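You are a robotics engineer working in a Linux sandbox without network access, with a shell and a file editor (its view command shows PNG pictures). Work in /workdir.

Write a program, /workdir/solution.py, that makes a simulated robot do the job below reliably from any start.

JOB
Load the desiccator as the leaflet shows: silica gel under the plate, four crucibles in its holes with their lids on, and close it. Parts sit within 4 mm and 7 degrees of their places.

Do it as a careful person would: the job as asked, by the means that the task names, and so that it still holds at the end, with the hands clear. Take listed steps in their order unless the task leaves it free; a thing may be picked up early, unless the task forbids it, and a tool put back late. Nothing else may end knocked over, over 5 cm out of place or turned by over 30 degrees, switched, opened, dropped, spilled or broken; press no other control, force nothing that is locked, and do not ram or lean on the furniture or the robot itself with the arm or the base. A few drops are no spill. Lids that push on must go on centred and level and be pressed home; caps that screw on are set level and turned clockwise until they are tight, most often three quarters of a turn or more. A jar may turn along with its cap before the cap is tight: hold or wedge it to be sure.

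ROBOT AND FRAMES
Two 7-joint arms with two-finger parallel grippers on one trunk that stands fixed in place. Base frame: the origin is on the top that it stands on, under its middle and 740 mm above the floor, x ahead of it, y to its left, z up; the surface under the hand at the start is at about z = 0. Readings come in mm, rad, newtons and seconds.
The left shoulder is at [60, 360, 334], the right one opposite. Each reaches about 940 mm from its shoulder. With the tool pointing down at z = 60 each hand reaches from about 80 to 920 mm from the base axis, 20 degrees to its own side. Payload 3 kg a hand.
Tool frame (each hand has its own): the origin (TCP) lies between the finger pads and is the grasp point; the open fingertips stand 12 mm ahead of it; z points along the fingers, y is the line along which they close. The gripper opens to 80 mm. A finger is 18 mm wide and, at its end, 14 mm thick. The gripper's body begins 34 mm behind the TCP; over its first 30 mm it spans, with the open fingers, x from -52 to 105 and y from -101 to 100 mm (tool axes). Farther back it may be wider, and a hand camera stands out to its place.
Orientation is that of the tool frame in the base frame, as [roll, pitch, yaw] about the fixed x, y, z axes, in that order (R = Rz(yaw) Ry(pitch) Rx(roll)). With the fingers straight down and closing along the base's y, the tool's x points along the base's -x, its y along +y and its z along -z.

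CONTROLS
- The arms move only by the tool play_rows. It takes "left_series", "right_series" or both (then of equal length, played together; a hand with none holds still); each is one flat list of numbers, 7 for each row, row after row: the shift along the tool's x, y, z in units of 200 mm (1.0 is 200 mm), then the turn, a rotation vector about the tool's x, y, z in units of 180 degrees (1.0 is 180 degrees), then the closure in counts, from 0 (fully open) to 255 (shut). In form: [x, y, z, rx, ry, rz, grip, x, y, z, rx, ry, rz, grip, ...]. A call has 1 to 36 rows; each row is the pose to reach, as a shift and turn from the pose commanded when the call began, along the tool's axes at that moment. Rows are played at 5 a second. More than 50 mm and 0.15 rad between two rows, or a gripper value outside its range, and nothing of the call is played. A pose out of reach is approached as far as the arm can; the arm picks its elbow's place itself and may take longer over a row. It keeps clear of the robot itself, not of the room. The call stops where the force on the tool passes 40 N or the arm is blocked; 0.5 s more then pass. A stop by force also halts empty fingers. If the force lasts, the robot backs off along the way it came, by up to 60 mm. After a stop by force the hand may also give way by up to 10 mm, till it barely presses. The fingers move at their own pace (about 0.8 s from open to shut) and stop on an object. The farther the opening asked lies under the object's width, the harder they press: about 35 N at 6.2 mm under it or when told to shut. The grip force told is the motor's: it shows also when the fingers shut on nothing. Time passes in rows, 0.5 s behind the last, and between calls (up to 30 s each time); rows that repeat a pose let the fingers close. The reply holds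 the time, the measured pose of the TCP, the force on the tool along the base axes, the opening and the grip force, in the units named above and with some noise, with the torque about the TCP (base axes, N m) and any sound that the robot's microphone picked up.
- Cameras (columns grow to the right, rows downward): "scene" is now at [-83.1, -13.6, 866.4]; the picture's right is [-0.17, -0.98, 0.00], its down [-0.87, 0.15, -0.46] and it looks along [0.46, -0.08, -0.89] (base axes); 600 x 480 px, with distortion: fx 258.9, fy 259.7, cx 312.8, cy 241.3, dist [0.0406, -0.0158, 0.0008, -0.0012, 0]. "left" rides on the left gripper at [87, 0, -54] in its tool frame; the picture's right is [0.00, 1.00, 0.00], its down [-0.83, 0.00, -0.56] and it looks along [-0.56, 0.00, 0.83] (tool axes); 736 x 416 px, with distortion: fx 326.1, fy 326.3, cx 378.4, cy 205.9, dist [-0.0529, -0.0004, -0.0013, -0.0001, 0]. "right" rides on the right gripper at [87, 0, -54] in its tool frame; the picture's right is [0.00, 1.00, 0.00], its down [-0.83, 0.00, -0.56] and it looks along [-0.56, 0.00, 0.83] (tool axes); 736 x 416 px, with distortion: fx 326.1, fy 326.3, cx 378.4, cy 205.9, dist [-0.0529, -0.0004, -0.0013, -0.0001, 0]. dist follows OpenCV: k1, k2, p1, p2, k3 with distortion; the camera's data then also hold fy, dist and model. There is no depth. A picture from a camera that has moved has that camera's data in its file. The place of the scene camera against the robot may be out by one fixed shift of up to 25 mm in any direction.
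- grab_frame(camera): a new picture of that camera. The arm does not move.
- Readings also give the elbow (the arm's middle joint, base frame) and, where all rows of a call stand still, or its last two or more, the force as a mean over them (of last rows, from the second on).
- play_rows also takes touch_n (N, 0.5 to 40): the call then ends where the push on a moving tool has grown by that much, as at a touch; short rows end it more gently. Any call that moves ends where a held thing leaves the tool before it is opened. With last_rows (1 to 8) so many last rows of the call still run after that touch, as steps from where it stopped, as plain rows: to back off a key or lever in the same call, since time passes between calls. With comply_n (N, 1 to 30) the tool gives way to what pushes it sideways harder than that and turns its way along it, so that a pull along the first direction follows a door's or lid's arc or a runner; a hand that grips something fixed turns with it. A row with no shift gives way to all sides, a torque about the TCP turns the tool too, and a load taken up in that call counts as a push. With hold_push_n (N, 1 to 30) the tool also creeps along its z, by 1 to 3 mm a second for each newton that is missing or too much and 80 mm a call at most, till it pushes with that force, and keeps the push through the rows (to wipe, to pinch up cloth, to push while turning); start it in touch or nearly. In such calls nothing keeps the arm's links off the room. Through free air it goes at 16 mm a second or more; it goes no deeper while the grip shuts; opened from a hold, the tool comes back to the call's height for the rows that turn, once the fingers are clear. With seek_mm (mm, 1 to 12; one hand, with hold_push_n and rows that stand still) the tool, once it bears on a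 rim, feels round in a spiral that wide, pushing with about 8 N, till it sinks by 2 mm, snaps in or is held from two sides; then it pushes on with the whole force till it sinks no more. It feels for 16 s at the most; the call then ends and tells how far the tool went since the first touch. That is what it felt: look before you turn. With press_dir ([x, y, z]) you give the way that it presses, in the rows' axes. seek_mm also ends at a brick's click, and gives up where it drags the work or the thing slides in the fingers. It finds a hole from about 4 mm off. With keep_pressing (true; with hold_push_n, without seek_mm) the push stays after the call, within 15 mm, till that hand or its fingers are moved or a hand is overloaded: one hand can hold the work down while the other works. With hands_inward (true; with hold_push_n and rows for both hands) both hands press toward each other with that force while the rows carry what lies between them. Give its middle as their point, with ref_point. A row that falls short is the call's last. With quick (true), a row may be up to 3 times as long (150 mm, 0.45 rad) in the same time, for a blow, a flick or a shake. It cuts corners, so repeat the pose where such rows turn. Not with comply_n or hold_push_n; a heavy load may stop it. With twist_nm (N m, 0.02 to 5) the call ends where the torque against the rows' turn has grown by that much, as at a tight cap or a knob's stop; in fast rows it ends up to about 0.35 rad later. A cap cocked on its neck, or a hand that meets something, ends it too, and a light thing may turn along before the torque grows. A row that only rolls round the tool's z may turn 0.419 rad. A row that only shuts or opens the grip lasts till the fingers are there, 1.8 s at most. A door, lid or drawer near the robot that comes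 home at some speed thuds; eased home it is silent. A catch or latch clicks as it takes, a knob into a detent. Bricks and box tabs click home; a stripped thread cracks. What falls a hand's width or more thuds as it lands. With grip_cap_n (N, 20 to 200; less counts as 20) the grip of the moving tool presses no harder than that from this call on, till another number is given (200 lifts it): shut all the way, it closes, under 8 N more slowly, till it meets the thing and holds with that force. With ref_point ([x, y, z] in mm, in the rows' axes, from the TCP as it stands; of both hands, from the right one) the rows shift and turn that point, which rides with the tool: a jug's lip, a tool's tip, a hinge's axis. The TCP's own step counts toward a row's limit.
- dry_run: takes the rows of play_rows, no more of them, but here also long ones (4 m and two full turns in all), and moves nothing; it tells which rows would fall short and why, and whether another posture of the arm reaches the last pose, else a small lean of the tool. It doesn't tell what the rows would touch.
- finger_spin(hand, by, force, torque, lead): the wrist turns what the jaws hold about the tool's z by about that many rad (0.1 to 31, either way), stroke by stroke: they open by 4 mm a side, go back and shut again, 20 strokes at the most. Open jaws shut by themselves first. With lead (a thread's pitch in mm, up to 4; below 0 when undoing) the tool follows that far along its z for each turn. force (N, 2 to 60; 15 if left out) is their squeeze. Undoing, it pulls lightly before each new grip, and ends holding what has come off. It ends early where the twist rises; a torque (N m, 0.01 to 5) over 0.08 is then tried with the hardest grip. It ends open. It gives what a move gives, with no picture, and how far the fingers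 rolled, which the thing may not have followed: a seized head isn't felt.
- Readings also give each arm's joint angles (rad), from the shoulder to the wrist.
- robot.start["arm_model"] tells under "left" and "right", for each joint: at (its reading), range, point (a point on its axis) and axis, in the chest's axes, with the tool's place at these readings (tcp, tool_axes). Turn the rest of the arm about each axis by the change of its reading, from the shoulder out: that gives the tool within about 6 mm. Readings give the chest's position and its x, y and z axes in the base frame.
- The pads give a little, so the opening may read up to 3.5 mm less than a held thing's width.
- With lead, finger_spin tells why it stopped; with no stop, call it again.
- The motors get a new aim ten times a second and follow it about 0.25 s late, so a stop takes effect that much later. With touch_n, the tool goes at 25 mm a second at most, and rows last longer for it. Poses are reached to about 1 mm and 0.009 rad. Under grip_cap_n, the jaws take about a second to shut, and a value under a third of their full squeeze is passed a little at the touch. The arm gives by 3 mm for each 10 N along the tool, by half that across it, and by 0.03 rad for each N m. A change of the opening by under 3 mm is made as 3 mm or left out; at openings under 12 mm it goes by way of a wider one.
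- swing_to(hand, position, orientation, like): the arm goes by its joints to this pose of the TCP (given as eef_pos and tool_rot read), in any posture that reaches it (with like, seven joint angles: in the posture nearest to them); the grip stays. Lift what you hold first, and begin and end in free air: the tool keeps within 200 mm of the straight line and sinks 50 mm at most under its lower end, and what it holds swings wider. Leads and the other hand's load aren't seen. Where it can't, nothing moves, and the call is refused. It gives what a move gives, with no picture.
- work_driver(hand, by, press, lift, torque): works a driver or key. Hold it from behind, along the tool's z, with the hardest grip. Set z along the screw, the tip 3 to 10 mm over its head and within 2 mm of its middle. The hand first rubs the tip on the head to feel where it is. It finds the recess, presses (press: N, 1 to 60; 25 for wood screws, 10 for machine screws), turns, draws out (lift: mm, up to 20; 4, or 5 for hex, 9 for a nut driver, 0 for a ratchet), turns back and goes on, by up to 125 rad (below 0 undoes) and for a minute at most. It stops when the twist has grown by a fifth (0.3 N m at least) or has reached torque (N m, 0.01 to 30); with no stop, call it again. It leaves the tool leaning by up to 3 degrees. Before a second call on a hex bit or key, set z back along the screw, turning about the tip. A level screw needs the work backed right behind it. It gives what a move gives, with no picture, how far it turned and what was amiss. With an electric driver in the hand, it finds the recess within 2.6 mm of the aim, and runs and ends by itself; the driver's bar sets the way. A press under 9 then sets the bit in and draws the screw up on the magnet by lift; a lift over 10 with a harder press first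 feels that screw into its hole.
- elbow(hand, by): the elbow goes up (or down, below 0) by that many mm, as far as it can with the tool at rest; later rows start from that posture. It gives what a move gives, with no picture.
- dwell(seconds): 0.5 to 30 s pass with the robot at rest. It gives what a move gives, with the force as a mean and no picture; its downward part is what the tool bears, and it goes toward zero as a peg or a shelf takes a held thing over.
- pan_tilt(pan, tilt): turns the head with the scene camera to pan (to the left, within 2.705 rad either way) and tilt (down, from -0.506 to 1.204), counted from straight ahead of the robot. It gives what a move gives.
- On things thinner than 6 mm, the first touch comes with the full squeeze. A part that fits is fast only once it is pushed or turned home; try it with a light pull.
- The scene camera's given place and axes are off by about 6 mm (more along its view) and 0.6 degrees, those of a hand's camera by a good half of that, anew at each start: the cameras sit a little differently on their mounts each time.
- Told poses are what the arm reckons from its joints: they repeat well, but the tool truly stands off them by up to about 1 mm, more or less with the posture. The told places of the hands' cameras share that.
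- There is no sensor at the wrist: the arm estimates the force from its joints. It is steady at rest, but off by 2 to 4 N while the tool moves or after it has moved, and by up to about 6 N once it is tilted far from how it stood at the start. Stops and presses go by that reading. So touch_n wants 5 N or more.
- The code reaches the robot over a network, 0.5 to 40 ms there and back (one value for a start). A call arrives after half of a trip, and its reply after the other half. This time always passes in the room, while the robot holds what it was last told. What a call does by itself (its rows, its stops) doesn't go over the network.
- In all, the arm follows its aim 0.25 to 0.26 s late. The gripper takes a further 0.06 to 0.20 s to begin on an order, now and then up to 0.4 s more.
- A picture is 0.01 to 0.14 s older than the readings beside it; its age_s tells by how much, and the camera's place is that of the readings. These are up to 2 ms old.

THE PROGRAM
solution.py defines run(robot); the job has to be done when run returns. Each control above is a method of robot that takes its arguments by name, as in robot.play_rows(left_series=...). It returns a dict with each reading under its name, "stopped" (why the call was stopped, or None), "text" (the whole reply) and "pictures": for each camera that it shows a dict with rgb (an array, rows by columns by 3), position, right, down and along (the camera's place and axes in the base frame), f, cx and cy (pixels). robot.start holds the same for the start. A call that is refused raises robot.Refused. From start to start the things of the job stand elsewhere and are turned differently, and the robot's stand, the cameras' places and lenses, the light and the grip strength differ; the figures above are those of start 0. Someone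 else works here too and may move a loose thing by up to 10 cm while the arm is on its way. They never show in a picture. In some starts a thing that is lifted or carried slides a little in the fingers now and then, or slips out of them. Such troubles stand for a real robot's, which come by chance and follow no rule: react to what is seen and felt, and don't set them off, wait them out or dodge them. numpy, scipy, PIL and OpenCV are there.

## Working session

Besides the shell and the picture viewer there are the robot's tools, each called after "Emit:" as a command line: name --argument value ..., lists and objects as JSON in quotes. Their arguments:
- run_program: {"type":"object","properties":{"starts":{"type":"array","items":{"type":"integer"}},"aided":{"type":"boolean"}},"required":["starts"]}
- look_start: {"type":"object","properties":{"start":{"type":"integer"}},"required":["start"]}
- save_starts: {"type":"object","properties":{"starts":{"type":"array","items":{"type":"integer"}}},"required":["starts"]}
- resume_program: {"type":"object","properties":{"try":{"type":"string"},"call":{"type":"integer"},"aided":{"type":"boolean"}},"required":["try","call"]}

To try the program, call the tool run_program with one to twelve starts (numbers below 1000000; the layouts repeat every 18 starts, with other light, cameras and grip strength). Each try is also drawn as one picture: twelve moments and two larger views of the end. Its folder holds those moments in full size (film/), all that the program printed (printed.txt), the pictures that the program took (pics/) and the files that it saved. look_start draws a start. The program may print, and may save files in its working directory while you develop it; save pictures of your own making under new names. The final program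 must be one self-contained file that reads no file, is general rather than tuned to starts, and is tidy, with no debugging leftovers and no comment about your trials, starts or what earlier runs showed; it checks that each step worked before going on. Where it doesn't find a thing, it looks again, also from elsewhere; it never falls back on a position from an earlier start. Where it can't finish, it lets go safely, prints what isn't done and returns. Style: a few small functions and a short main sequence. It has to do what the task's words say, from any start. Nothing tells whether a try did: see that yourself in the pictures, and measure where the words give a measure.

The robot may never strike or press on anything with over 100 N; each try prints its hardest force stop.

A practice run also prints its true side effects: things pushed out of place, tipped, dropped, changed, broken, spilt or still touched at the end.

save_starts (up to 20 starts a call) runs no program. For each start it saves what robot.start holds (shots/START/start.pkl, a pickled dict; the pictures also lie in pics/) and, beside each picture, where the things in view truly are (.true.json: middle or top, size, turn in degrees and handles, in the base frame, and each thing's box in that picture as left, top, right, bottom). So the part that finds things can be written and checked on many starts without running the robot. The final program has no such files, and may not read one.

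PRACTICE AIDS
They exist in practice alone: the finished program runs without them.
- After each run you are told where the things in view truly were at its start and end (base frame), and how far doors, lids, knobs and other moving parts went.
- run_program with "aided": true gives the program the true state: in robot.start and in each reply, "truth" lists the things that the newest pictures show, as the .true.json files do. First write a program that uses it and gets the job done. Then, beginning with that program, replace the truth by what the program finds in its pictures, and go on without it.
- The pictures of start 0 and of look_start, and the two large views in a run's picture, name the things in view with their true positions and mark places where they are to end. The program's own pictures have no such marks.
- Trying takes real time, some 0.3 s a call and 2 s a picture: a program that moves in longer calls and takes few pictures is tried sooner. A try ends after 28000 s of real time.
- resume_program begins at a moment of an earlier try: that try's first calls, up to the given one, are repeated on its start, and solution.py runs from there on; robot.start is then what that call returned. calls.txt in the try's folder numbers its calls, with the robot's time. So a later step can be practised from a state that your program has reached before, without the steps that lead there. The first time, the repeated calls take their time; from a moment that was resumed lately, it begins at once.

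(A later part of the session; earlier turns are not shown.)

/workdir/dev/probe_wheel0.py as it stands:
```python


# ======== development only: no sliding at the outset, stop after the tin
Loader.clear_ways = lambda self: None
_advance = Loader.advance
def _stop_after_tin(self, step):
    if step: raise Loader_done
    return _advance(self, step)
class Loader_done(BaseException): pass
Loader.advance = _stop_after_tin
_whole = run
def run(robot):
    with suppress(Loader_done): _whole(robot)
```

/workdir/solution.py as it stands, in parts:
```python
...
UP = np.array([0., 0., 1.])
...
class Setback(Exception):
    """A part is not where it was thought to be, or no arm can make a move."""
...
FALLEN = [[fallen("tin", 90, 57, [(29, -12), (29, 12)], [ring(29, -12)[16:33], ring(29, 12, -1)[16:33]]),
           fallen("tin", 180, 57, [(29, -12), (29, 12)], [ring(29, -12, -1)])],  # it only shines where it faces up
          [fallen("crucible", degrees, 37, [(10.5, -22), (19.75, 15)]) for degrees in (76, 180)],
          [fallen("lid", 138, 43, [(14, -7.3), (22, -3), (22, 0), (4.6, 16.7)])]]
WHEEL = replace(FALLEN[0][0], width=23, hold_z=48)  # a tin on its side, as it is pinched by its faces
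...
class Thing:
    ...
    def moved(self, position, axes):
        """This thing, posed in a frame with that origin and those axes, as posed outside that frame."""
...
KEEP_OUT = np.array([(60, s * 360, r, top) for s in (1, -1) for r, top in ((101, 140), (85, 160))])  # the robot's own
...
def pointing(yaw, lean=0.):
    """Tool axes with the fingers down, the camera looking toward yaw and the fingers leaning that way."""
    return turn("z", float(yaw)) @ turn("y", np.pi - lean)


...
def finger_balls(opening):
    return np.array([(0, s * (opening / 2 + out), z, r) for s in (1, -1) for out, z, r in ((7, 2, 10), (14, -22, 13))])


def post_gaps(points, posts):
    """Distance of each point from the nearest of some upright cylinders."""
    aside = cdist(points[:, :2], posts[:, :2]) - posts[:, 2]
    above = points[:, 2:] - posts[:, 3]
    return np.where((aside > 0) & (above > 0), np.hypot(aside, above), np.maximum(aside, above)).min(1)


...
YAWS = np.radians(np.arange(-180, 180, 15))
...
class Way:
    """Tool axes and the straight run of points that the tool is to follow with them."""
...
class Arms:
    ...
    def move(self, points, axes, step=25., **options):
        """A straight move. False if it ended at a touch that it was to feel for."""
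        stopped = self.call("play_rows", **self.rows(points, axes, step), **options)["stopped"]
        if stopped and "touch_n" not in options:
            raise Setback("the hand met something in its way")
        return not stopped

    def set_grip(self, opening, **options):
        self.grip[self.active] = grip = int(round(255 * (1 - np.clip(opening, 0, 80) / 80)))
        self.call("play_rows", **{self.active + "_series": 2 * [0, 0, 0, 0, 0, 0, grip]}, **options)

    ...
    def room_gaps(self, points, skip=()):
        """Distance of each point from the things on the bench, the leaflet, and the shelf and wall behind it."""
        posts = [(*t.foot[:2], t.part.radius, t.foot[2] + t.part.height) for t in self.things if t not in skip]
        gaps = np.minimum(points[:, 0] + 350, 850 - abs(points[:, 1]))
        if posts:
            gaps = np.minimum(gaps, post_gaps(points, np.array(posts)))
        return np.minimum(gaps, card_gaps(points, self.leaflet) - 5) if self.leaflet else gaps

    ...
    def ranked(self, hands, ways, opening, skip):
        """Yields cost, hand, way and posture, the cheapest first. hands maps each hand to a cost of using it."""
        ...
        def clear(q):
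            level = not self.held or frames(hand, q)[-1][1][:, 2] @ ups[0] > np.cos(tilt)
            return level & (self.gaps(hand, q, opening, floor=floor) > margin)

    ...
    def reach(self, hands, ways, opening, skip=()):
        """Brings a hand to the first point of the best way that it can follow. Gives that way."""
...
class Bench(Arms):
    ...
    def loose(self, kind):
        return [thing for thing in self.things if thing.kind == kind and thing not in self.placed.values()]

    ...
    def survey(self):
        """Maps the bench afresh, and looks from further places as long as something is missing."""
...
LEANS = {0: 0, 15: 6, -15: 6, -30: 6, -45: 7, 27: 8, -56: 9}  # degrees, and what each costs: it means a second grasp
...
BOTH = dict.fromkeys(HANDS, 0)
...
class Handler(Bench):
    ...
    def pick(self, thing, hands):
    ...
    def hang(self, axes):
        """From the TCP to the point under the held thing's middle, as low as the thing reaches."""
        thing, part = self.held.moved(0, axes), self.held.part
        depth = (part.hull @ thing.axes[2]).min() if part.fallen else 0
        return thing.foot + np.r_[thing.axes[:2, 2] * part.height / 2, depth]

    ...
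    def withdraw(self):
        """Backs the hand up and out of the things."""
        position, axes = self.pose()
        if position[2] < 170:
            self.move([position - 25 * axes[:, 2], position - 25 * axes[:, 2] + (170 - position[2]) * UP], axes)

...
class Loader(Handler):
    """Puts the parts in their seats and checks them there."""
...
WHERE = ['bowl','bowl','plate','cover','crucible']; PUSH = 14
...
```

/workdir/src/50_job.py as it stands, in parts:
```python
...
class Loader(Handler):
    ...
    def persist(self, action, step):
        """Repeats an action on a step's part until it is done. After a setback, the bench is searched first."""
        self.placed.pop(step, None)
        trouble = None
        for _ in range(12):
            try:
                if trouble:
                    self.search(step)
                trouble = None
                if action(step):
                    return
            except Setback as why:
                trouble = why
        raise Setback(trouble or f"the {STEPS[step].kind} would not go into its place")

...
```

Emit:
run_program --starts '[5004,5005,5006,5007,5008,5009,5010,5011,5012,5013,5014,5015]' --aided true

```text
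start 5004: the program ran to its end; ended at 236 s after 170 calls; force stops 0; side effects: none; picture: runs/056_start5004/film.png
truly, at the start (base frame, mm): glass desiccator middle [354.0, -130.0, 46.0], turned 90.0 degrees; silica gel tin middle [500.0, -183.0, 12.0], turned -169.0 degrees; porcelain plate middle [409.0, 69.0, 24.0], turned 16.0 degrees; crucible middle [465.0, 332.0, 19.0], turned -85.0 degrees; crucible lid middle [98.0, -243.0, 12.0], turned -106.0 degrees; crucible middle [182.0, -22.0, 19.0], turned 146.0 degrees; crucible lid middle [181.0, -153.0, 12.0], turned 132.0 degrees; crucible middle [696.0, 93.0, 19.0], turned -38.0 degrees; crucible lid middle [417.0, -547.0, 12.0], turned 61.0 degrees; crucible middle [390.0, 217.0, 19.0], turned 111.0 degrees; desiccator lid middle [401.0, -343.0, 38.0], turned 82.0 degrees; leaflet middle [694.0, -199.0, 133.0], turned -93.0 degrees
truly, at the end (base frame, mm): glass desiccator middle [354.0, -130.0, 46.0], turned 90.0 degrees; silica gel tin middle [355.0, -129.0, 18.0], turned -109.0 degrees; porcelain plate middle [409.0, 69.0, 24.0], turned 16.0 degrees; crucible middle [465.0, 332.0, 19.0], turned -85.0 degrees; crucible lid middle [98.0, -243.0, 12.0], turned -106.0 degrees; crucible middle [182.0, -22.0, 19.0], turned 146.0 degrees; crucible lid middle [181.0, -153.0, 12.0], turned 132.0 degrees; crucible middle [696.0, 93.0, 19.0], turned -38.0 degrees; crucible lid middle [417.0, -547.0, 12.0], turned 61.0 degrees; crucible middle [241.0, 80.0, 19.0], turned 111.0 degrees; crucible lid middle [204.0, -535.0, 12.0], turned -67.0 degrees; desiccator lid middle [401.0, -343.0, 38.0], turned 82.0 degrees; leaflet middle [694.0, -199.0, 133.0], turned -93.0 degrees

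start 5005: the program ran to its end; ended at 236 s after 169 calls; force stops 0; side effects: none; picture: runs/056_start5005/film.png
truly, at the start (base frame, mm): glass desiccator middle [367.0, -39.0, 46.0], turned 97.0 degrees; silica gel tin middle [150.0, 70.0, 12.0], turned 70.0 degrees; porcelain plate middle [463.0, 191.0, 24.0], turned 123.0 degrees; crucible middle [188.0, 157.0, 19.0], turned 2.0 degrees; crucible lid middle [177.0, -99.0, 12.0], turned -138.0 degrees; crucible middle [272.0, 311.0, 19.0], turned -144.0 degrees; crucible lid middle [304.0, -482.0, 12.0], turned -14.0 degrees; crucible middle [481.0, 349.0, 19.0], turned 78.0 degrees; crucible lid middle [198.0, -270.0, 12.0], turned 66.0 degrees; crucible middle [459.0, 417.0, 19.0], turned -11.0 degrees; crucible lid middle [322.0, -263.0, 12.0], turned -85.0 degrees; desiccator lid middle [455.0, -265.0, 38.0], turned 90.0 degrees; leaflet middle [694.0, -118.0, 133.0], turned -86.0 degrees; bottle cap middle [925.0, -492.0, 197.0], turned -102.0 degrees
truly, at the end (base frame, mm): glass desiccator middle [367.0, -39.0, 46.0], turned 97.0 degrees; silica gel tin middle [367.0, -38.0, 18.0], turned 160.0 degrees; porcelain plate middle [463.0, 191.0, 24.0], turned 123.0 degrees; crucible middle [280.0, 121.0, 19.0], turned 167.0 degrees; crucible lid middle [177.0, -99.0, 12.0], turned -138.0 degrees; crucible middle [272.0, 311.0, 19.0], turned -144.0 degrees; crucible lid middle [304.0, -482.0, 12.0], turned -14.0 degrees; crucible middle [481.0, 349.0, 19.0], turned 78.0 degrees; crucible lid middle [198.0, -270.0, 12.0], turned 66.0 degrees; crucible middle [459.0, 417.0, 19.0], turned -11.0 degrees; crucible lid middle [322.0, -263.0, 12.0], turned -85.0 degrees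; desiccator lid middle [455.0, -265.0, 38.0], turned 90.0 degrees; leaflet middle [694.0, -118.0, 133.0], turned -86.0 degrees

start 5006: the program ran to its end; ended at 265 s after 195 calls; force stops 0; side effects: none; picture: runs/056_start5006/film.png
truly, at the start (base frame, mm): glass desiccator middle [496.0, -159.0, 46.0], turned -68.0 degrees; silica gel tin middle [484.0, 73.0, 12.0], turned -78.0 degrees; porcelain plate middle [258.0, 101.0, 24.0], turned -169.0 degrees; crucible middle [213.0, -77.0, 19.0], turned 138.0 degrees; crucible lid middle [674.0, -96.0, 12.0], turned 159.0 degrees; crucible middle [123.0, 130.0, 19.0], turned 94.0 degrees; crucible lid middle [803.0, 171.0, 12.0], turned -53.0 degrees; crucible middle [126.0, -206.0, 19.0], turned 123.0 degrees; crucible lid middle [777.0, -197.0, 12.0], turned -26.0 degrees; crucible middle [96.0, -107.0, 19.0], turned -120.0 degrees; crucible lid middle [811.0, -44.0, 12.0], turned 173.0 degrees; desiccator lid middle [653.0, 81.0, 38.0], turned 180.0 degrees; leaflet middle [412.0, 353.0, 133.0], turned -3.0 degrees
truly, at the end (base frame, mm): glass desiccator middle [496.0, -159.0, 46.0], turned -68.0 degrees; silica gel tin middle [497.0, -159.0, 18.0], turned 86.0 degrees; porcelain plate middle [258.0, 101.0, 24.0], turned -169.0 degrees; crucible middle [213.0, -77.0, 19.0], turned 138.0 degrees; crucible lid middle [674.0, -96.0, 12.0], turned 159.0 degrees; crucible middle [401.0, -1.0, 19.0], turned 0.0 degrees; crucible lid middle [803.0, 171.0, 12.0], turned -53.0 degrees; crucible middle [126.0, -206.0, 19.0], turned 123.0 degrees; crucible middle [96.0, -107.0, 19.0], turned -120.0 degrees; crucible lid middle [811.0, -44.0, 12.0], turned 173.0 degrees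; desiccator lid middle [653.0, 81.0, 38.0], turned 180.0 degrees

start 5007: the program ran to its end; ended at 277 s after 194 calls; force stops 0; side effects: none; picture: runs/056_start5007/film.png
truly, at the start (base frame, mm): glass desiccator middle [309.0, -156.0, 46.0], turned 91.0 degrees; silica gel tin middle [219.0, 127.0, 12.0], turned -174.0 degrees; porcelain plate middle [355.0, 56.0, 24.0], turned -167.0 degrees; crucible middle [296.0, 198.0, 19.0], turned -84.0 degrees; crucible lid middle [340.0, -557.0, 12.0], turned 119.0 degrees; crucible middle [465.0, 272.0, 19.0], turned -160.0 degrees; crucible lid middle [216.0, -335.0, 12.0], turned 54.0 degrees; crucible middle [336.0, 281.0, 19.0], turned -144.0 degrees; crucible lid middle [88.0, -196.0, 12.0], turned -59.0 degrees; crucible middle [78.0, 60.0, 19.0], turned 132.0 degrees; desiccator lid middle [405.0, -365.0, 38.0], turned 90.0 degrees; leaflet middle [628.0, -182.0, 133.0], turned -93.0 degrees
truly, at the end (base frame, mm): glass desiccator middle [309.0, -156.0, 46.0], turned 91.0 degrees; silica gel tin middle [308.0, -156.0, 18.0], turned -171.0 degrees; porcelain plate middle [355.0, 56.0, 24.0], turned -167.0 degrees; crucible middle [296.0, 198.0, 19.0], turned -84.0 degrees; crucible lid middle [340.0, -557.0, 12.0], turned 119.0 degrees; crucible middle [465.0, 272.0, 19.0], turned -160.0 degrees; crucible lid middle [216.0, -335.0, 12.0], turned 54.0 degrees; crucible middle [336.0, 281.0, 19.0], turned -144.0 degrees; crucible lid middle [88.0, -196.0, 12.0], turned -59.0 degrees; crucible middle [78.0, 60.0, 19.0], turned 132.0 degrees; crucible lid middle [176.0, -444.0, 12.0], turned 47.0 degrees; desiccator lid middle [405.0, -365.0, 38.0], turned 90.0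 degrees; leaflet middle [628.0, -182.0, 133.0], turned -93.0 degrees

start 5008: the program ran to its end; ended at 256 s after 191 calls; force stops 0; side effects: none; picture: runs/056_start5008/film.png
truly, at the start (base frame, mm): glass desiccator middle [350.0, -130.0, 46.0], turned 90.0 degrees; silica gel tin middle [510.0, -137.0, 12.0], turned -31.0 degrees; porcelain plate middle [460.0, 85.0, 24.0], turned 110.0 degrees; crucible middle [361.0, 233.0, 19.0], turned -39.0 degrees; crucible lid middle [173.0, -216.0, 12.0], turned -91.0 degrees; crucible middle [185.0, 29.0, 19.0], turned 40.0 degrees; crucible lid middle [232.0, -337.0, 12.0], turned -156.0 degrees; crucible middle [194.0, -81.0, 19.0], turned 78.0 degrees; crucible middle [636.0, 210.0, 19.0], turned -154.0 degrees; crucible lid middle [389.0, -551.0, 12.0], turned 137.0 degrees; desiccator lid middle [421.0, -378.0, 38.0], turned 100.0 degrees; leaflet middle [692.0, -165.0, 133.0], turned -83.0 degrees
truly, at the end (base frame, mm): glass desiccator middle [350.0, -130.0, 46.0], turned 90.0 degrees; silica gel tin middle [349.0, -129.0, 18.0], turned 148.0 degrees; porcelain plate middle [460.0, 85.0, 24.0], turned 110.0 degrees; crucible middle [281.0, 82.0, 19.0], turned -60.0 degrees; crucible lid middle [173.0, -216.0, 12.0], turned -91.0 degrees; crucible middle [185.0, 29.0, 19.0], turned 40.0 degrees; crucible lid middle [232.0, -337.0, 12.0], turned -156.0 degrees; crucible middle [194.0, -81.0, 19.0], turned 78.0 degrees; crucible lid middle [140.0, -453.0, 12.0], turned -115.0 degrees; crucible middle [636.0, 210.0, 19.0], turned -154.0 degrees; crucible lid middle [389.0, -551.0, 12.0], turned 137.0 degrees; desiccator lid middle [421.0, -378.0, 38.0], turned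 100.0 degrees; leaflet middle [692.0, -165.0, 133.0], turned -83.0 degrees

start 5009: the program ran to its end; ended at 228 s after 164 calls; force stops 0; side effects: none; picture: runs/056_start5009/film.png
truly, at the start (base frame, mm): glass desiccator middle [349.0, -54.0, 46.0], turned 83.0 degrees; silica gel tin middle [177.0, 140.0, 12.0], turned 71.0 degrees; porcelain plate middle [407.0, 196.0, 24.0], turned 85.0 degrees; crucible middle [206.0, 232.0, 19.0], turned -29.0 degrees; crucible lid middle [521.0, 47.0, 12.0], turned -5.0 degrees; crucible middle [283.0, 132.0, 19.0], turned -6.0 degrees; crucible lid middle [136.0, 6.0, 12.0], turned -77.0 degrees; crucible middle [628.0, 264.0, 19.0], turned 28.0 degrees; crucible lid middle [419.0, -397.0, 12.0], turned -175.0 degrees; crucible middle [219.0, 306.0, 19.0], turned -19.0 degrees; crucible lid middle [126.0, -190.0, 12.0], turned -108.0 degrees; desiccator lid middle [455.0, -265.0, 38.0], turned 90.0 degrees; leaflet middle [690.0, -95.0, 133.0], turned -91.0 degrees
truly, at the end (base frame, mm): glass desiccator middle [349.0, -54.0, 46.0], turned 83.0 degrees; silica gel tin middle [350.0, -54.0, 18.0], turned -109.0 degrees; porcelain plate middle [407.0, 196.0, 24.0], turned 85.0 degrees; crucible middle [206.0, 232.0, 19.0], turned -29.0 degrees; crucible lid middle [521.0, 47.0, 12.0], turned -5.0 degrees; crucible middle [283.0, 132.0, 19.0], turned -6.0 degrees; crucible lid middle [136.0, 6.0, 12.0], turned -77.0 degrees; crucible middle [628.0, 264.0, 19.0], turned 28.0 degrees; crucible lid middle [419.0, -397.0, 12.0], turned -175.0 degrees; crucible middle [219.0, 306.0, 19.0], turned -19.0 degrees; crucible lid middle [126.0, -190.0, 12.0], turned -108.0 degrees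; desiccator lid middle [455.0, -265.0, 38.0], turned 90.0 degrees; leaflet middle [690.0, -95.0, 133.0], turned -91.0 degrees

start 5010: the program ran to its end; ended at 213 s after 154 calls; force stops 0; side effects: none; picture: runs/056_start5010/film.png
truly, at the start (base frame, mm): glass desiccator middle [350.0, -130.0, 46.0], turned 90.0 degrees; silica gel tin middle [514.0, -108.0, 12.0], turned -30.0 degrees; porcelain plate middle [432.0, 133.0, 24.0], turned 81.0 degrees; crucible middle [215.0, -81.0, 19.0], turned 39.0 degrees; crucible middle [649.0, 167.0, 19.0], turned -171.0 degrees; crucible middle [377.0, 327.0, 19.0], turned 155.0 degrees; crucible lid middle [293.0, -290.0, 12.0], turned 158.0 degrees; crucible middle [209.0, 157.0, 19.0], turned -88.0 degrees; crucible lid middle [217.0, -275.0, 12.0], turned -142.0 degrees; desiccator lid middle [436.0, -451.0, 38.0], turned -178.0 degrees; leaflet middle [683.0, -142.0, 133.0], turned -91.0 degrees
truly, at the end (base frame, mm): glass desiccator middle [350.0, -130.0, 46.0], turned 90.0 degrees; silica gel tin middle [350.0, -130.0, 18.0], turned -68.0 degrees; porcelain plate middle [432.0, 133.0, 24.0], turned 81.0 degrees; crucible middle [215.0, -81.0, 19.0], turned 39.0 degrees; crucible lid middle [205.0, -430.0, 12.0], turned 35.0 degrees; crucible middle [649.0, 167.0, 19.0], turned -171.0 degrees; crucible lid middle [247.0, -524.0, 12.0], turned -32.0 degrees; crucible middle [377.0, 327.0, 19.0], turned 155.0 degrees; crucible lid middle [293.0, -290.0, 12.0], turned 158.0 degrees; crucible middle [280.0, 40.0, 19.0], turned 78.0 degrees; crucible lid middle [217.0, -275.0, 12.0], turned -142.0 degrees; desiccator lid middle [436.0, -451.0, 38.0], turned -178.0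 degrees; leaflet middle [683.0, -142.0, 133.0], turned -91.0 degrees

start 5011: the program ran to its end; ended at 194 s after 139 calls; force stops 0; side effects: none; picture: runs/056_start5011/film.png
truly, at the start (base frame, mm): glass desiccator middle [414.0, -58.0, 46.0], turned 178.0 degrees; silica gel tin middle [525.0, 215.0, 12.0], turned 62.0 degrees; porcelain plate middle [327.0, 187.0, 24.0], turned 89.0 degrees; crucible middle [166.0, 167.0, 19.0], turned 84.0 degrees; crucible lid middle [205.0, 5.0, 12.0], turned -134.0 degrees; crucible middle [331.0, 441.0, 19.0], turned -135.0 degrees; crucible lid middle [488.0, -424.0, 12.0], turned -83.0 degrees; crucible middle [186.0, 234.0, 19.0], turned -136.0 degrees; crucible lid middle [211.0, -213.0, 12.0], turned -157.0 degrees; crucible middle [435.0, 384.0, 19.0], turned -79.0 degrees; crucible lid middle [276.0, -331.0, 12.0], turned -149.0 degrees; desiccator lid middle [426.0, -263.0, 38.0], turned 90.0 degrees; leaflet middle [704.0, -33.0, 133.0], turned -96.0 degrees
truly, at the end (base frame, mm): glass desiccator middle [414.0, -58.0, 46.0], turned 178.0 degrees; silica gel tin middle [414.0, -59.0, 18.0], turned 18.0 degrees; porcelain plate middle [327.0, 187.0, 24.0], turned 89.0 degrees; crucible middle [166.0, 167.0, 19.0], turned 84.0 degrees; crucible lid middle [205.0, 5.0, 12.0], turned -134.0 degrees; crucible middle [331.0, 441.0, 19.0], turned -135.0 degrees; crucible lid middle [488.0, -424.0, 12.0], turned -83.0 degrees; crucible middle [186.0, 234.0, 19.0], turned -136.0 degrees; crucible lid middle [211.0, -213.0, 12.0], turned -157.0 degrees; crucible middle [435.0, 384.0, 19.0], turned -79.0 degrees; crucible lid middle [276.0, -331.0, 12.0], turned -149.0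 degrees; desiccator lid middle [426.0, -263.0, 38.0], turned 90.0 degrees; leaflet middle [704.0, -33.0, 133.0], turned -96.0 degrees

start 5012: the program ran to its end; ended at 495 s after 325 calls; force stops 0; side effects: none; picture: runs/056_start5012/film.png
truly, at the start (base frame, mm): glass desiccator middle [251.0, -141.0, 46.0], turned -88.0 degrees; silica gel tin middle [181.0, 46.0, 12.0], turned -49.0 degrees; porcelain plate middle [449.0, 113.0, 24.0], turned 178.0 degrees; crucible middle [398.0, -16.0, 19.0], turned 137.0 degrees; crucible lid middle [521.0, -129.0, 12.0], turned -2.0 degrees; crucible middle [611.0, 198.0, 19.0], turned -92.0 degrees; crucible lid middle [423.0, -145.0, 12.0], turned 131.0 degrees; crucible middle [223.0, 174.0, 19.0], turned 64.0 degrees; crucible lid middle [269.0, -374.0, 12.0], turned -91.0 degrees; crucible middle [313.0, 256.0, 19.0], turned 126.0 degrees; crucible lid middle [175.0, -294.0, 12.0], turned 39.0 degrees; desiccator lid middle [441.0, -363.0, 38.0], turned 93.0 degrees; leaflet middle [684.0, -88.0, 133.0], turned -93.0 degrees
truly, at the end (base frame, mm): glass desiccator middle [251.0, -141.0, 46.0], turned -88.0 degrees; silica gel tin middle [250.0, -142.0, 18.0], turned -109.0 degrees; porcelain plate middle [449.0, 113.0, 24.0], turned 178.0 degrees; crucible middle [398.0, -16.0, 19.0], turned 137.0 degrees; crucible middle [611.0, 198.0, 19.0], turned -92.0 degrees; crucible middle [223.0, 174.0, 19.0], turned 64.0 degrees; crucible lid middle [269.0, -374.0, 12.0], turned -91.0 degrees; crucible middle [313.0, 256.0, 19.0], turned 126.0 degrees; crucible lid middle [175.0, -294.0, 12.0], turned 39.0 degrees; desiccator lid middle [441.0, -363.0, 38.0], turned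 93.0 degrees

start 5013: the program ran to its end; ended at 487 s after 305 calls; force stops 0; side effects: none; picture: runs/056_start5013/film.png
truly, at the start (base frame, mm): glass desiccator middle [410.0, -64.0, 46.0], turned -178.0 degrees; silica gel tin middle [92.0, -98.0, 12.0], turned -2.0 degrees; porcelain plate middle [435.0, 136.0, 24.0], turned 85.0 degrees; crucible middle [115.0, 27.0, 19.0], turned -165.0 degrees; crucible lid middle [206.0, -116.0, 12.0], turned -39.0 degrees; crucible middle [448.0, 281.0, 19.0], turned 83.0 degrees; crucible lid middle [258.0, -416.0, 12.0], turned -120.0 degrees; crucible middle [330.0, 289.0, 19.0], turned -154.0 degrees; crucible lid middle [393.0, -505.0, 12.0], turned 92.0 degrees; crucible middle [119.0, 118.0, 19.0], turned -112.0 degrees; crucible lid middle [82.0, -182.0, 12.0], turned -170.0 degrees; desiccator lid middle [409.0, -352.0, 38.0], turned 82.0 degrees; leaflet middle [674.0, -25.0, 133.0], turned -89.0 degrees; bottle cap middle [875.0, -542.0, 197.0], turned -102.0 degrees
truly, at the end (base frame, mm): glass desiccator middle [410.0, -64.0, 46.0], turned -178.0 degrees; silica gel tin middle [410.0, -64.0, 18.0], turned 35.0 degrees; porcelain plate middle [435.0, 136.0, 24.0], turned 85.0 degrees; crucible middle [115.0, 27.0, 19.0], turned -165.0 degrees; crucible lid middle [206.0, -116.0, 12.0], turned -39.0 degrees; crucible middle [448.0, 281.0, 19.0], turned 83.0 degrees; crucible lid middle [258.0, -416.0, 12.0], turned -120.0 degrees; crucible middle [282.0, 80.0, 19.0], turned 5.0 degrees; crucible lid middle [393.0, -505.0, 12.0], turned 92.0 degrees; crucible middle [119.0, 116.0, 19.0], turned -111.0 degrees; crucible lid middle [82.0, -182.0, 12.0], turned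 -170.0 degrees; desiccator lid middle [409.0, -352.0, 38.0], turned 82.0 degrees; leaflet middle [674.0, -25.0, 133.0], turned -89.0 degrees

start 5014: the program ran to its end; ended at 270 s after 185 calls; force stops 0; side effects: none; picture: runs/056_start5014/film.png
truly, at the start (base frame, mm): glass desiccator middle [341.0, -103.0, 46.0], turned 96.0 degrees; silica gel tin middle [197.0, 65.0, 12.0], turned -82.0 degrees; porcelain plate middle [396.0, 129.0, 24.0], turned -1.0 degrees; crucible middle [522.0, 141.0, 19.0], turned -49.0 degrees; crucible lid middle [128.0, -173.0, 12.0], turned 152.0 degrees; crucible middle [140.0, 184.0, 19.0], turned -60.0 degrees; crucible lid middle [205.0, -301.0, 12.0], turned -83.0 degrees; crucible middle [257.0, 322.0, 19.0], turned -24.0 degrees; crucible lid middle [324.0, -561.0, 12.0], turned 25.0 degrees; crucible middle [369.0, 301.0, 19.0], turned 91.0 degrees; desiccator lid middle [383.0, -362.0, 38.0], turned 111.0 degrees; leaflet middle [633.0, -199.0, 133.0], turned -84.0 degrees
truly, at the end (base frame, mm): glass desiccator middle [341.0, -103.0, 46.0], turned 96.0 degrees; silica gel tin middle [341.0, -103.0, 18.0], turned -162.0 degrees; porcelain plate middle [396.0, 129.0, 24.0], turned -1.0 degrees; crucible middle [522.0, 141.0, 19.0], turned -49.0 degrees; crucible lid middle [128.0, -173.0, 12.0], turned 152.0 degrees; crucible middle [140.0, 184.0, 19.0], turned -60.0 degrees; crucible lid middle [205.0, -301.0, 12.0], turned -83.0 degrees; crucible middle [257.0, 322.0, 19.0], turned -24.0 degrees; crucible lid middle [324.0, -561.0, 12.0], turned 25.0 degrees; crucible middle [369.0, 301.0, 19.0], turned 91.0 degrees; crucible lid middle [219.0, -507.0, 12.0], turned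 172.0 degrees; desiccator lid middle [383.0, -362.0, 38.0], turned 111.0 degrees; leaflet middle [633.0, -199.0, 133.0], turned -84.0 degrees

start 5015: the program ran to its end; ended at 205 s after 143 calls; force stops 0; side effects: none; picture: runs/056_start5015/film.png
truly, at the start (base frame, mm): glass desiccator middle [345.0, -96.0, 46.0], turned 83.0 degrees; silica gel tin middle [100.0, 142.0, 12.0], turned 41.0 degrees; porcelain plate middle [429.0, 123.0, 24.0], turned 95.0 degrees; crucible middle [543.0, -52.0, 19.0], turned -83.0 degrees; crucible lid middle [168.0, -150.0, 12.0], turned 164.0 degrees; crucible middle [361.0, 258.0, 19.0], turned -60.0 degrees; crucible lid middle [283.0, -314.0, 12.0], turned 126.0 degrees; crucible middle [524.0, 310.0, 19.0], turned -97.0 degrees; crucible lid middle [237.0, -509.0, 12.0], turned -2.0 degrees; crucible middle [264.0, 74.0, 19.0], turned 102.0 degrees; crucible lid middle [208.0, -356.0, 12.0], turned 104.0 degrees; desiccator lid middle [455.0, -322.0, 38.0], turned 90.0 degrees; leaflet middle [702.0, -81.0, 133.0], turned -91.0 degrees
truly, at the end (base frame, mm): glass desiccator middle [345.0, -96.0, 46.0], turned 83.0 degrees; silica gel tin middle [345.0, -96.0, 18.0], turned 15.0 degrees; porcelain plate middle [429.0, 123.0, 24.0], turned 95.0 degrees; crucible middle [543.0, -52.0, 19.0], turned -83.0 degrees; crucible lid middle [168.0, -150.0, 12.0], turned 164.0 degrees; crucible middle [361.0, 258.0, 19.0], turned -60.0 degrees; crucible lid middle [283.0, -314.0, 12.0], turned 126.0 degrees; crucible middle [524.0, 310.0, 19.0], turned -97.0 degrees; crucible lid middle [237.0, -509.0, 12.0], turned -2.0 degrees; crucible middle [264.0, 74.0, 19.0], turned 102.0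 degrees; crucible lid middle [208.0, -356.0, 12.0], turned 104.0 degrees; desiccator lid middle [455.0, -322.0, 38.0], turned 90.0 degrees; leaflet middle [702.0, -81.0, 133.0], turned -91.0 degrees
```

```bash
cd /workdir; for d in runs/056_*; do echo "== $d"; grep -v "^mounts\|lower crucible\|Refused" $d/out.txt | cut -c1-170; done
```

```text
== runs/056_start5004
survey t62 12 pic 11 call 50  []
pick tin [ 500.4 -183.4    0. ] l lean -30 w56.9 t88
   lower tin dz 0.3  held [-11.7   0.6  22.4] [29.3 -0.2] (array([ 0.5, -0.9, -0.2]), 0)
pick tin [559.9 159.8   0. ] l lean -56 w56.2 t110
!! Setback no arm gets there fetch/reach [586.5 264.5  92.1] t110 pic 16 call 77
   lower tin dz 1.0  held [-17.6  -0.1  19.5] [48.4  0.3] (array([ 0.8, -0.7, -0.5]), 1)
survey t151 12 pic 23 call 112  []
pick tin [558.8 160.7   0. ] r lean -0 w56.9 t175
   lower tin dz 28.8  held [-0.2  0.1 26.5] [0.6 0.3] (array([ 0. , -0.4,  0.3]), 0)
!! no sits 0 tin [-5.3 -4.9  0. ] tilt 0 true [-5. -5.] 0 pic 29
pick crucible [389.2 217.1   0. ] r lean -0 w38.2 t210
!! centred [0.8 1.2 6. ]
   sits 0 tin [0.8 1.2 0. ] tilt 0 true [1. 1.] 0 pic 35
END placed 1 t236 real 303 cpu 35 {'play_rows': 72, 'swing_to': 93, 'dry_run': 3, 'pic': 24} pics 36
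== runs/056_start5005
survey t62 12 pic 11 call 50  []
pick tin [148.2  68.5   0. ] r lean -0 w56.9 t90
   lower tin dz -0.1  held [ 0.1 -0.4 26.1] [0.2 0.9] (array([ 1.6, -0.2, -0.2]), 0)
!! Setback no arm gets there fetch/pick:tin/reach [200.1  39.  195. ] t100 pic 14 call 69
survey t126 12 pic 20 call 94  []
pick tin [200.5  39.    0. ] r lean 0 w56.7 t162
   lower tin dz 29.3  held [-0.8  0.7 26. ] [-0.4  0.1] (array([ 1.4,  0.3, -1.1]), 0)
!! no sits 0 tin [-2.7 -0.3  0. ] tilt 0 true [-2.  0.] 0 pic 26
pick crucible [187.5 156.7   0. ] r lean 0 w38.7 t199
!! centred [-0.3  0.2  6. ]
   sits 0 tin [-0.3  0.2  0. ] tilt 0 true [0. 1.] 0 pic 32
END placed 1 t236 real 272 cpu 29 {'play_rows': 54, 'swing_to': 106, 'dry_run': 3, 'pic': 25} pics 33
== runs/056_start5006
survey t60 12 pic 11 call 50  []
pick tin [484.2  73.4   0. ] l lean -0 w57.0 t83
   lower tin dz 0.2  held [-1.5  0.1 26.4] [ 1.6 -0.2] (array([ 0.4, -0.3, -0.3]), 0)
pick tin [399.5   0.8   0. ] l lean -56 w56.2 t102
!! Setback no arm gets there fetch/reach [475.7  76.7  92.4] t102 pic 16 call 76
   lower tin dz 0.5  held [-15.8  -0.1  19.6] [48.4  1.2] (array([ 0.7,  0.3, -0.4]), 0)
survey t148 12 pic 23 call 113  []
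pick tin [481.8  39.9   0. ] r lean -0 w56.2 t173
   lower tin dz 25.1  held [ 1.4  0.2 30.1] [-0.6 -0.3] (array([-0.1, -0. , -0.4]), 1)
!! no sits 0 tin [ 5.2 -0.2  0. ] tilt 0 true [5. 0.] 0 pic 29
!! close_in crucible [131.2  65.1   0. ] None pic 31
!! close_in crucible [133.4  29.6   0. ] None pic 32
pick crucible [132.7  28.4   0. ] r lean -0 w37.6 t225
!! centred [0.6 0.6 6. ]
   sits 0 tin [0.6 0.6 0. ] tilt 0 true [1. 0.] 0 pic 38
END placed 1 t265 real 323 cpu 33 {'play_rows': 77, 'swing_to': 114, 'dry_run': 4, 'pic': 27} pics 39
== runs/056_start5007
survey t64 12 pic 11 call 51  []
pick tin [217.7 126.1   0. ] r lean 0 w56.2 t88
   lower tin dz 0.6  held [ 0.   0.6 25.4] [-0.1  0.2] (array([ 1.7, -0.1, -1.2]), 0)
pick tin [520.  159.6   0. ] r lean -56 w56.5 t113
!! Setback injected fetch [185.5 -15.2 183.3] t125 pic 16 call 89
survey t156 12 pic 22 call 117 ti(173,-22) FALLEN90 yaw 41 [('silica gel tin', [173.0, -23.0, 29.0], 90, 133.0)]
pick tin/90 [177.7 -25.1   0. ] l lean -56 w59.2 t186
   lower tin dz 2.4  held [-23.8   0.3  19.1] [47.5 -0.4] (array([-0.9, -1.2, -1.9]), 13)
survey t232 12 pic 32 call 168  []
pick tin [521.9 157.7   0. ] l lean -0 w57.0 t263
   lower tin dz 28.7  held [ 0.9  0.2 26.3] [0.9 0.3] (array([ 0.7, -0.3,  0.3]), 0)
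   sits 0 tin [-0.3  0.   0. ] tilt 0 true [-1.  0.] 0 pic 36
END placed 1 t277 real 317 cpu 40 {'play_rows': 55, 'swing_to': 128, 'dry_run': 5, 'pic': 26} pics 37
== runs/056_start5008
survey t63 12 pic 11 call 50  []
pick tin [ 510.6 -136.7    0. ] l lean -0 w56.6 t91
   lower tin dz 0.8  held [-0.3  0.2 24.8] [-0.3 -0.3] (array([ 0.9, -0.3, -0.8]), 0)
!! close_in tin [280.6  80.6   0. ] None pic 15
!! close_in tin [280.6  80.6   0. ] None pic 16
!! close_in tin [280.6  80.6   0. ] None pic 17
!! close_in tin [280.6  80.6   0. ] None pic 18
!! close_in tin [280.6  80.6   0. ] None pic 19
!! Setback the tin could not be grasped fetch/pick:tin [265.6 136.3  58.1] t129 pic 19 call 98
survey t158 12 pic 25 call 125  []
pick tin [325.6 164.7   0. ] r lean -0 w56.3 t193
   lower tin dz 29.1  held [-1.1  0.8 26.2] [ 0.3 -0.6] (array([ 0.8,  0.7, -2.4]), 1)
!! no sits 0 tin [-1.9  1.3  0. ] tilt 0 true [-2.  1.] 0 pic 31
pick crucible [361.5 231.9   0. ] r lean 0 w38.1 t229
!! centred [-1.2  0.5  6. ]
   sits 0 tin [-1.2  0.4  0. ] tilt 0 true [-1.  1.] 0 pic 37
END placed 1 t256 real 312 cpu 33 {'play_rows': 67, 'swing_to': 114, 'dry_run': 4, 'pic': 26} pics 38
== runs/056_start5009
survey t69 12 pic 11 call 53  []
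pick tin [175.9 138.6   0. ] r lean -0 w56.9 t95
   lower tin dz -0.1  held [ 0.6  0.4 26.2] [ 0.1 -0.3] (array([ 1. ,  0.5, -1. ]), 0)
pick tin [200.5  80.2   0. ] r lean -56 w56.6 t120
!! Setback no arm gets there fetch/reach [151.  108.6  58.3] t120 pic 16 call 88
   lower tin dz 0.0  held [-16.5  -0.3  19.1] [48.6  1.3] (array([0.9, 0.6, 0.5]), 0)
survey t173 12 pic 23 call 130  []
pick tin [ 599.6 -401.3    0. ] r lean -0 w56.9 t208
   lower tin dz 28.5  held [-0.1  0.9 26.7] [ 0.1 -0.4] (array([ 0.4, -0.2,  0. ]), 0)
   sits 0 tin [1.4 0.3 0. ] tilt 0 true [1. 0.] 0 pic 28
END placed 1 t228 real 296 cpu 33 {'play_rows': 44, 'swing_to': 113, 'dry_run': 3, 'pic': 22} pics 29
== runs/056_start5010
survey t62 12 pic 11 call 50  []
!! Setback a part slipped out of the fingers fetch/pick:tin/call [ 512.2 -108.4  145.5] t90 pic 13 call 62
survey t119 12 pic 19 call 89  []
pick tin [ 507.7 -103.4    0. ] r lean 0 w56.3 t140
   lower tin dz 29.0  held [ 0.6  0.3 26.1] [ 0.3 -0.3] (array([-0.1,  0.3, -0. ]), 0)
!! no sits 0 tin [-1.8  2.   0. ] tilt 0 true [-2.  2.] 0 pic 25
pick crucible [208.8 156.8   0. ] r lean -0 w38.5 t174
!! centred [-0.1  0.1  6. ]
   sits 0 tin [-0.2  0.1  0. ] tilt 0 true [0. 0.] 0 pic 31
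END placed 1 t213 real 269 cpu 30 {'play_rows': 50, 'swing_to': 97, 'dry_run': 4, 'pic': 23} pics 32
== runs/056_start5011
survey t61 12 pic 11 call 50  []
pick tin [525.3 216.    0. ] r lean 0 w56.1 t89
   lower tin dz 0.6  held [-1.1 -0.2 25.2] [ 0.3 -0.3] (array([ 0.1,  0.1, -0.9]), 0)
pick tin [519.  118.8   0. ] l lean -56 w56.7 t116
!! Setback no arm gets there fetch/reach [520.4 226.7  92.5] t116 pic 16 call 81
   lower tin dz 0.3  held [-16.    0.3  19.5] [48.4 -0.9] (array([ 0.8,  0.6, -0.5]), 0)
survey t158 12 pic 23 call 117  []
pick tin [520.  160.5   0. ] r lean -0 w56.1 t181
   lower tin dz 29.5  held [-0.2 -1.1 25.4] [ 0.8 -0.2] (array([-0. , -0.4,  0. ]), 0)
   sits 0 tin [-0.6 -1.2  0. ] tilt 0 true [ 0. -1.] 0 pic 28
END placed 1 t194 real 247 cpu 29 {'play_rows': 45, 'swing_to': 82, 'dry_run': 4, 'pic': 20} pics 29
== runs/056_start5012
survey t64 12 pic 11 call 51  []
pick tin [182.1  44.9   0. ] r lean 0 w56.2 t94
   lower tin dz 0.1  held [ 1.1  1.3 25.8] [0.4 0.2] (array([-0. , -0.3,  0.5]), 1)
pick tin [281.1  39.8   0. ] r lean -56 w56.1 t120
!! Setback injected fetch [288.6  41.5 183.4] t131 pic 16 call 91
survey t212 12 pic 30 call 153 ti(303,47) FALLEN90 yaw -14 [('silica gel tin', [303.0, 48.0, 29.0], 90, 75.0)]
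pick tin/90 [300.9  45.    0. ] l lean -30 w59.4 t265
   lower tin dz -0.2  held [-13.8   0.3  28.5] [28.7 -0. ] (array([ 1.2,  1.1, -0.2]), 146)
survey t308 12 pic 40 call 206 ti(280,42) FALLEN180 yaw -11 [('silica gel tin', [278.0, 42.0, 12.0], 180, -112.0)]
pick tin/180 [279.4  44.7   0. ] l lean 27 w57.0 t340
!! miss lower tin dz 2.8 touch held [ 6.2  0.2 16. ] [-26.8   0.1] (array([ 2.1,  2. , -1.9]), 97)
survey t377 12 pic 49 call 253 ti(514,286) FALLEN90 yaw 240 [('silica gel tin', [516.0, 287.0, 28.0], 90, -30.0)]
pick tin/90 [516.4 286.5   0. ] l lean 0 w56.4 t408
   lower tin dz -0.1  held [-0.1 -0.2 34.9] [-3.3  0.2] (array([-2.1,  1.8,  2.3]), 34)
survey t445 12 pic 58 call 299  []
pick tin [526.  290.8   0. ] l lean 0 w56.8 t480
   lower tin dz 29.5  held [ 0.4 -0.3 25.5] [ 0.1 -0. ] (array([ 0.9,  0.1, -0.2]), 0)
   sits 0 tin [-1.  -0.6  0. ] tilt 0 true [-1. -1.] 0 pic 62
END placed 1 t495 real 547 cpu 116 {'play_rows': 79, 'swing_to': 231, 'dry_run': 6, 'pic': 39} pics 63
== runs/056_start5013
survey t63 12 pic 11 call 50  []
pick tin [ 92.3 -96.4   0. ] l lean -0 w56.4 t92
   lower tin dz 0.6  held [ 0.6  0.3 25.8] [ 0.7 -0.3] (array([ 0.1,  0.8, -0.9]), 0)
pick tin [239.1  38.9   0. ] r lean -56 w56.8 t126
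!! Setback injected fetch [144.5 172.8 182.9] t138 pic 16 call 93
survey t282 12 pic 36 call 182 ti(137,186) FALLEN90 yaw -15 [('silica gel tin', [137.0, 187.0, 28.0], 90, -105.0)]
pick tin/90 [137.6 187.4   0. ] r lean -56 w58.1 t335
   lower tin dz 0.9  held [-24.1  -0.3  20. ] [47.5 -0. ] (array([-0.5, -0.6, -3. ]), 34)
survey t382 12 pic 46 call 237  []
pick tin [247.1  32.8   0. ] r lean 0 w56.8 t408
   lower tin dz 28.6  held [-0.2  1.6 26.8] [ 0.6 -0.5] (array([ 0.3, -1.2,  0.4]), 0)
!! no sits 0 tin [  1.3 -10.6   0. ] tilt 0 true [  1. -11.] 0 pic 51
pick crucible [327.9 287.8   0. ] r lean -0 w38.6 t448
!! centred [-0.2  0.9  6. ]
   sits 0 tin [-0.2  0.9  0. ] tilt 0 true [0. 0.] 0 pic 57
END placed 1 t487 real 554 cpu 130 {'play_rows': 79, 'swing_to': 234, 'dry_run': 6, 'pic': 38} pics 58
== runs/056_start5014
survey t63 12 pic 11 call 50  []
pick tin [197.7  62.6   0. ] r lean -0 w56.9 t92
   lower tin dz 0.1  held [ 0.5  0.5 26.3] [ 0.1 -0.3] (array([-0.3,  1.2, -0.6]), 0)
!! Setback a part slipped out of the fingers fetch/pick:tin/call [200.5 135.2  85.3] t115 pic 16 call 80
survey t144 12 pic 22 call 107 ti(220,125) FALLEN90 yaw 56 [('silica gel tin', [220.0, 124.0, 29.0], 90, 147.0)]
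pick tin/90 [221.  123.8   0. ] r lean 27 w56.9 t182
   lower tin dz 0.7  held [10.9 -0.7 32.7] [-26.2   0.9] (array([-2.6,  1.6,  1.8]), 7)
survey t224 12 pic 32 call 159  []
pick tin [200.4  38.8   0. ] r lean -0 w56.6 t250
   lower tin dz 27.0  held [ 0.6  1.4 28. ] [ 0.7 -0.5] (array([-0.9, -0.4,  0.4]), 0)
   sits 0 tin [-0.  -0.2  0. ] tilt 0 true [0. 0.] 0 pic 36
END placed 1 t270 real 344 cpu 45 {'play_rows': 51, 'swing_to': 124, 'dry_run': 5, 'pic': 27} pics 37
== runs/056_start5015
survey t62 12 pic 11 call 50  []
pick tin [ 99.8 143.1   0. ] r lean 0 w56.7 t91
   lower tin dz -0.1  held [-0.  -0.8 27.3] [0.9 0.3] (array([-0.2,  0.7, -0.1]), 0)
pick tin [241.4 199.1   0. ] l lean -56 w56.1 t116
!! Setback no arm gets there fetch/reach [212.3  96.3  92.7] t116 pic 16 call 81
   lower tin dz -0.5  held [-16.5   0.2  20.9] [48.3  0. ] (array([ 0.6, -0.1,  0.7]), 0)
survey t156 12 pic 23 call 115  []
pick tin [360.2 400.2   0. ] l lean -0 w56.6 t187
   lower tin dz 29.6  held [ 0.6 -0.2 25.3] [ 0.3 -0.3] (array([ 2.,  1., -1.]), 0)
   sits 0 tin [-0.2 -0.9  0. ] tilt 0 true [0. 0.] 0 pic 28
END placed 1 t205 real 271 cpu 33 {'play_rows': 44, 'swing_to': 90, 'dry_run': 4, 'pic': 22} pics 29
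```

```bash
cd /workdir && cat > dev/probe_wheel.py <<'EOF'


# ======== development only: the tin is first stood on its rim right against something
_fetch = Loader.fetch
def _leaned_pick(A, lean):
    keep = dict(LEANS); LEANS.clear(); LEANS[lean] = 0
    try: A.pick(A.loose('tin')[0], BOTH)
    finally: LEANS.clear(); LEANS.update(keep)
def _tip_first(A, part, step):
    if hasattr(A, 'tipped'): return _fetch(A, part, step)
    A.tipped = True
    random = np.random.default_rng(int(abs(A.robot.start['left_eef_pos'][0]) * 10))
    _leaned_pick(A, 27)
    held = A.held
    spots = np.array([(x, y, 0.) for x in range(200, 640, 40) for y in range(-400, 401, 40)])
    room = np.minimum(A.room_gaps(spots + 20 * UP), post_gaps(spots, KEEP_OUT) - 40)
    ways = []
    for yaw in YAWS[::2]:
        axes = pointing(yaw, np.radians(-56))
        middle = held.moved(0, axes); middle = middle.foot + 12 * middle.axes[:, 2]
        ways += [Way(axes, spots[i] - middle + np.outer([130, 80, 32], UP), max(120 - room[i], 0) / 10 + np.linalg.norm(spots[i] - [400, 0, 0]) / 70) for i in np.flatnonzero(room > 60)]
    way = A.reach({A.active: 0}, ways, 72)
    A.move(way.points[1:], way.axes, step=10); A.held = None; A.set_grip(75); A.withdraw()
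    A.survey()
    tin = A.loose('tin')[0]
    if tin.part is not FALLEN[0][0]: raise Setback('probe: not on its rim')
    tin.part = WHEEL; A.pick(tin, BOTH)
    kind, ways = WHERE[random.integers(len(WHERE))], []
    hosts = [t for t in A.things if t.kind == kind]
    skew = np.radians(random.uniform(-20, 20))
    for host, yaw, lean, side in product(hosts, YAWS, (0, 15, -15, -30), (1, -1)):
        axes = pointing(yaw + skew, np.radians(lean))
        spot = host.foot + side * dict(bowl=113, plate=99, cover=122, crucible=53)[kind] * np.array([np.cos(yaw), np.sin(yaw), 0])
        if A.room_gaps(spot[None] + 10 * UP, [host])[0] > 35:
            end = spot - A.hang(axes)
            ways.append(Way(axes, end - np.outer([120, 60, 2], axes[:, 2]), random.uniform(0, 4), (spot, host)))
    keep = A.extra_balls; A.extra_balls = lambda hand, opening: finger_balls(opening)
    try: way = next(w for _, _, w, _ in A.ranked({A.active: 0}, ways, 36, []))
    finally: A.extra_balls = keep
    A.reach({A.active: 0}, [replace(way, points=way.points[:1])], 36)
    A.move(way.points[1:], way.axes, step=8, touch_n=8); A.held = None; A.set_grip(36); A.withdraw()
    raise Setback('injected at the ' + kind)
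Loader.fetch = _tip_first
EOF
(cat src/*.py dev/probe_wheel0.py dev/probe_wheel.py; echo "WHERE = ['bowl','bowl','bowl','plate','cover','crucible']"; cat dev/trace.py) | sed 's/for _ in range(12):$/for _ in range(5):/' > solution.py && python -c "import solution"
```

```text
(no output)
```

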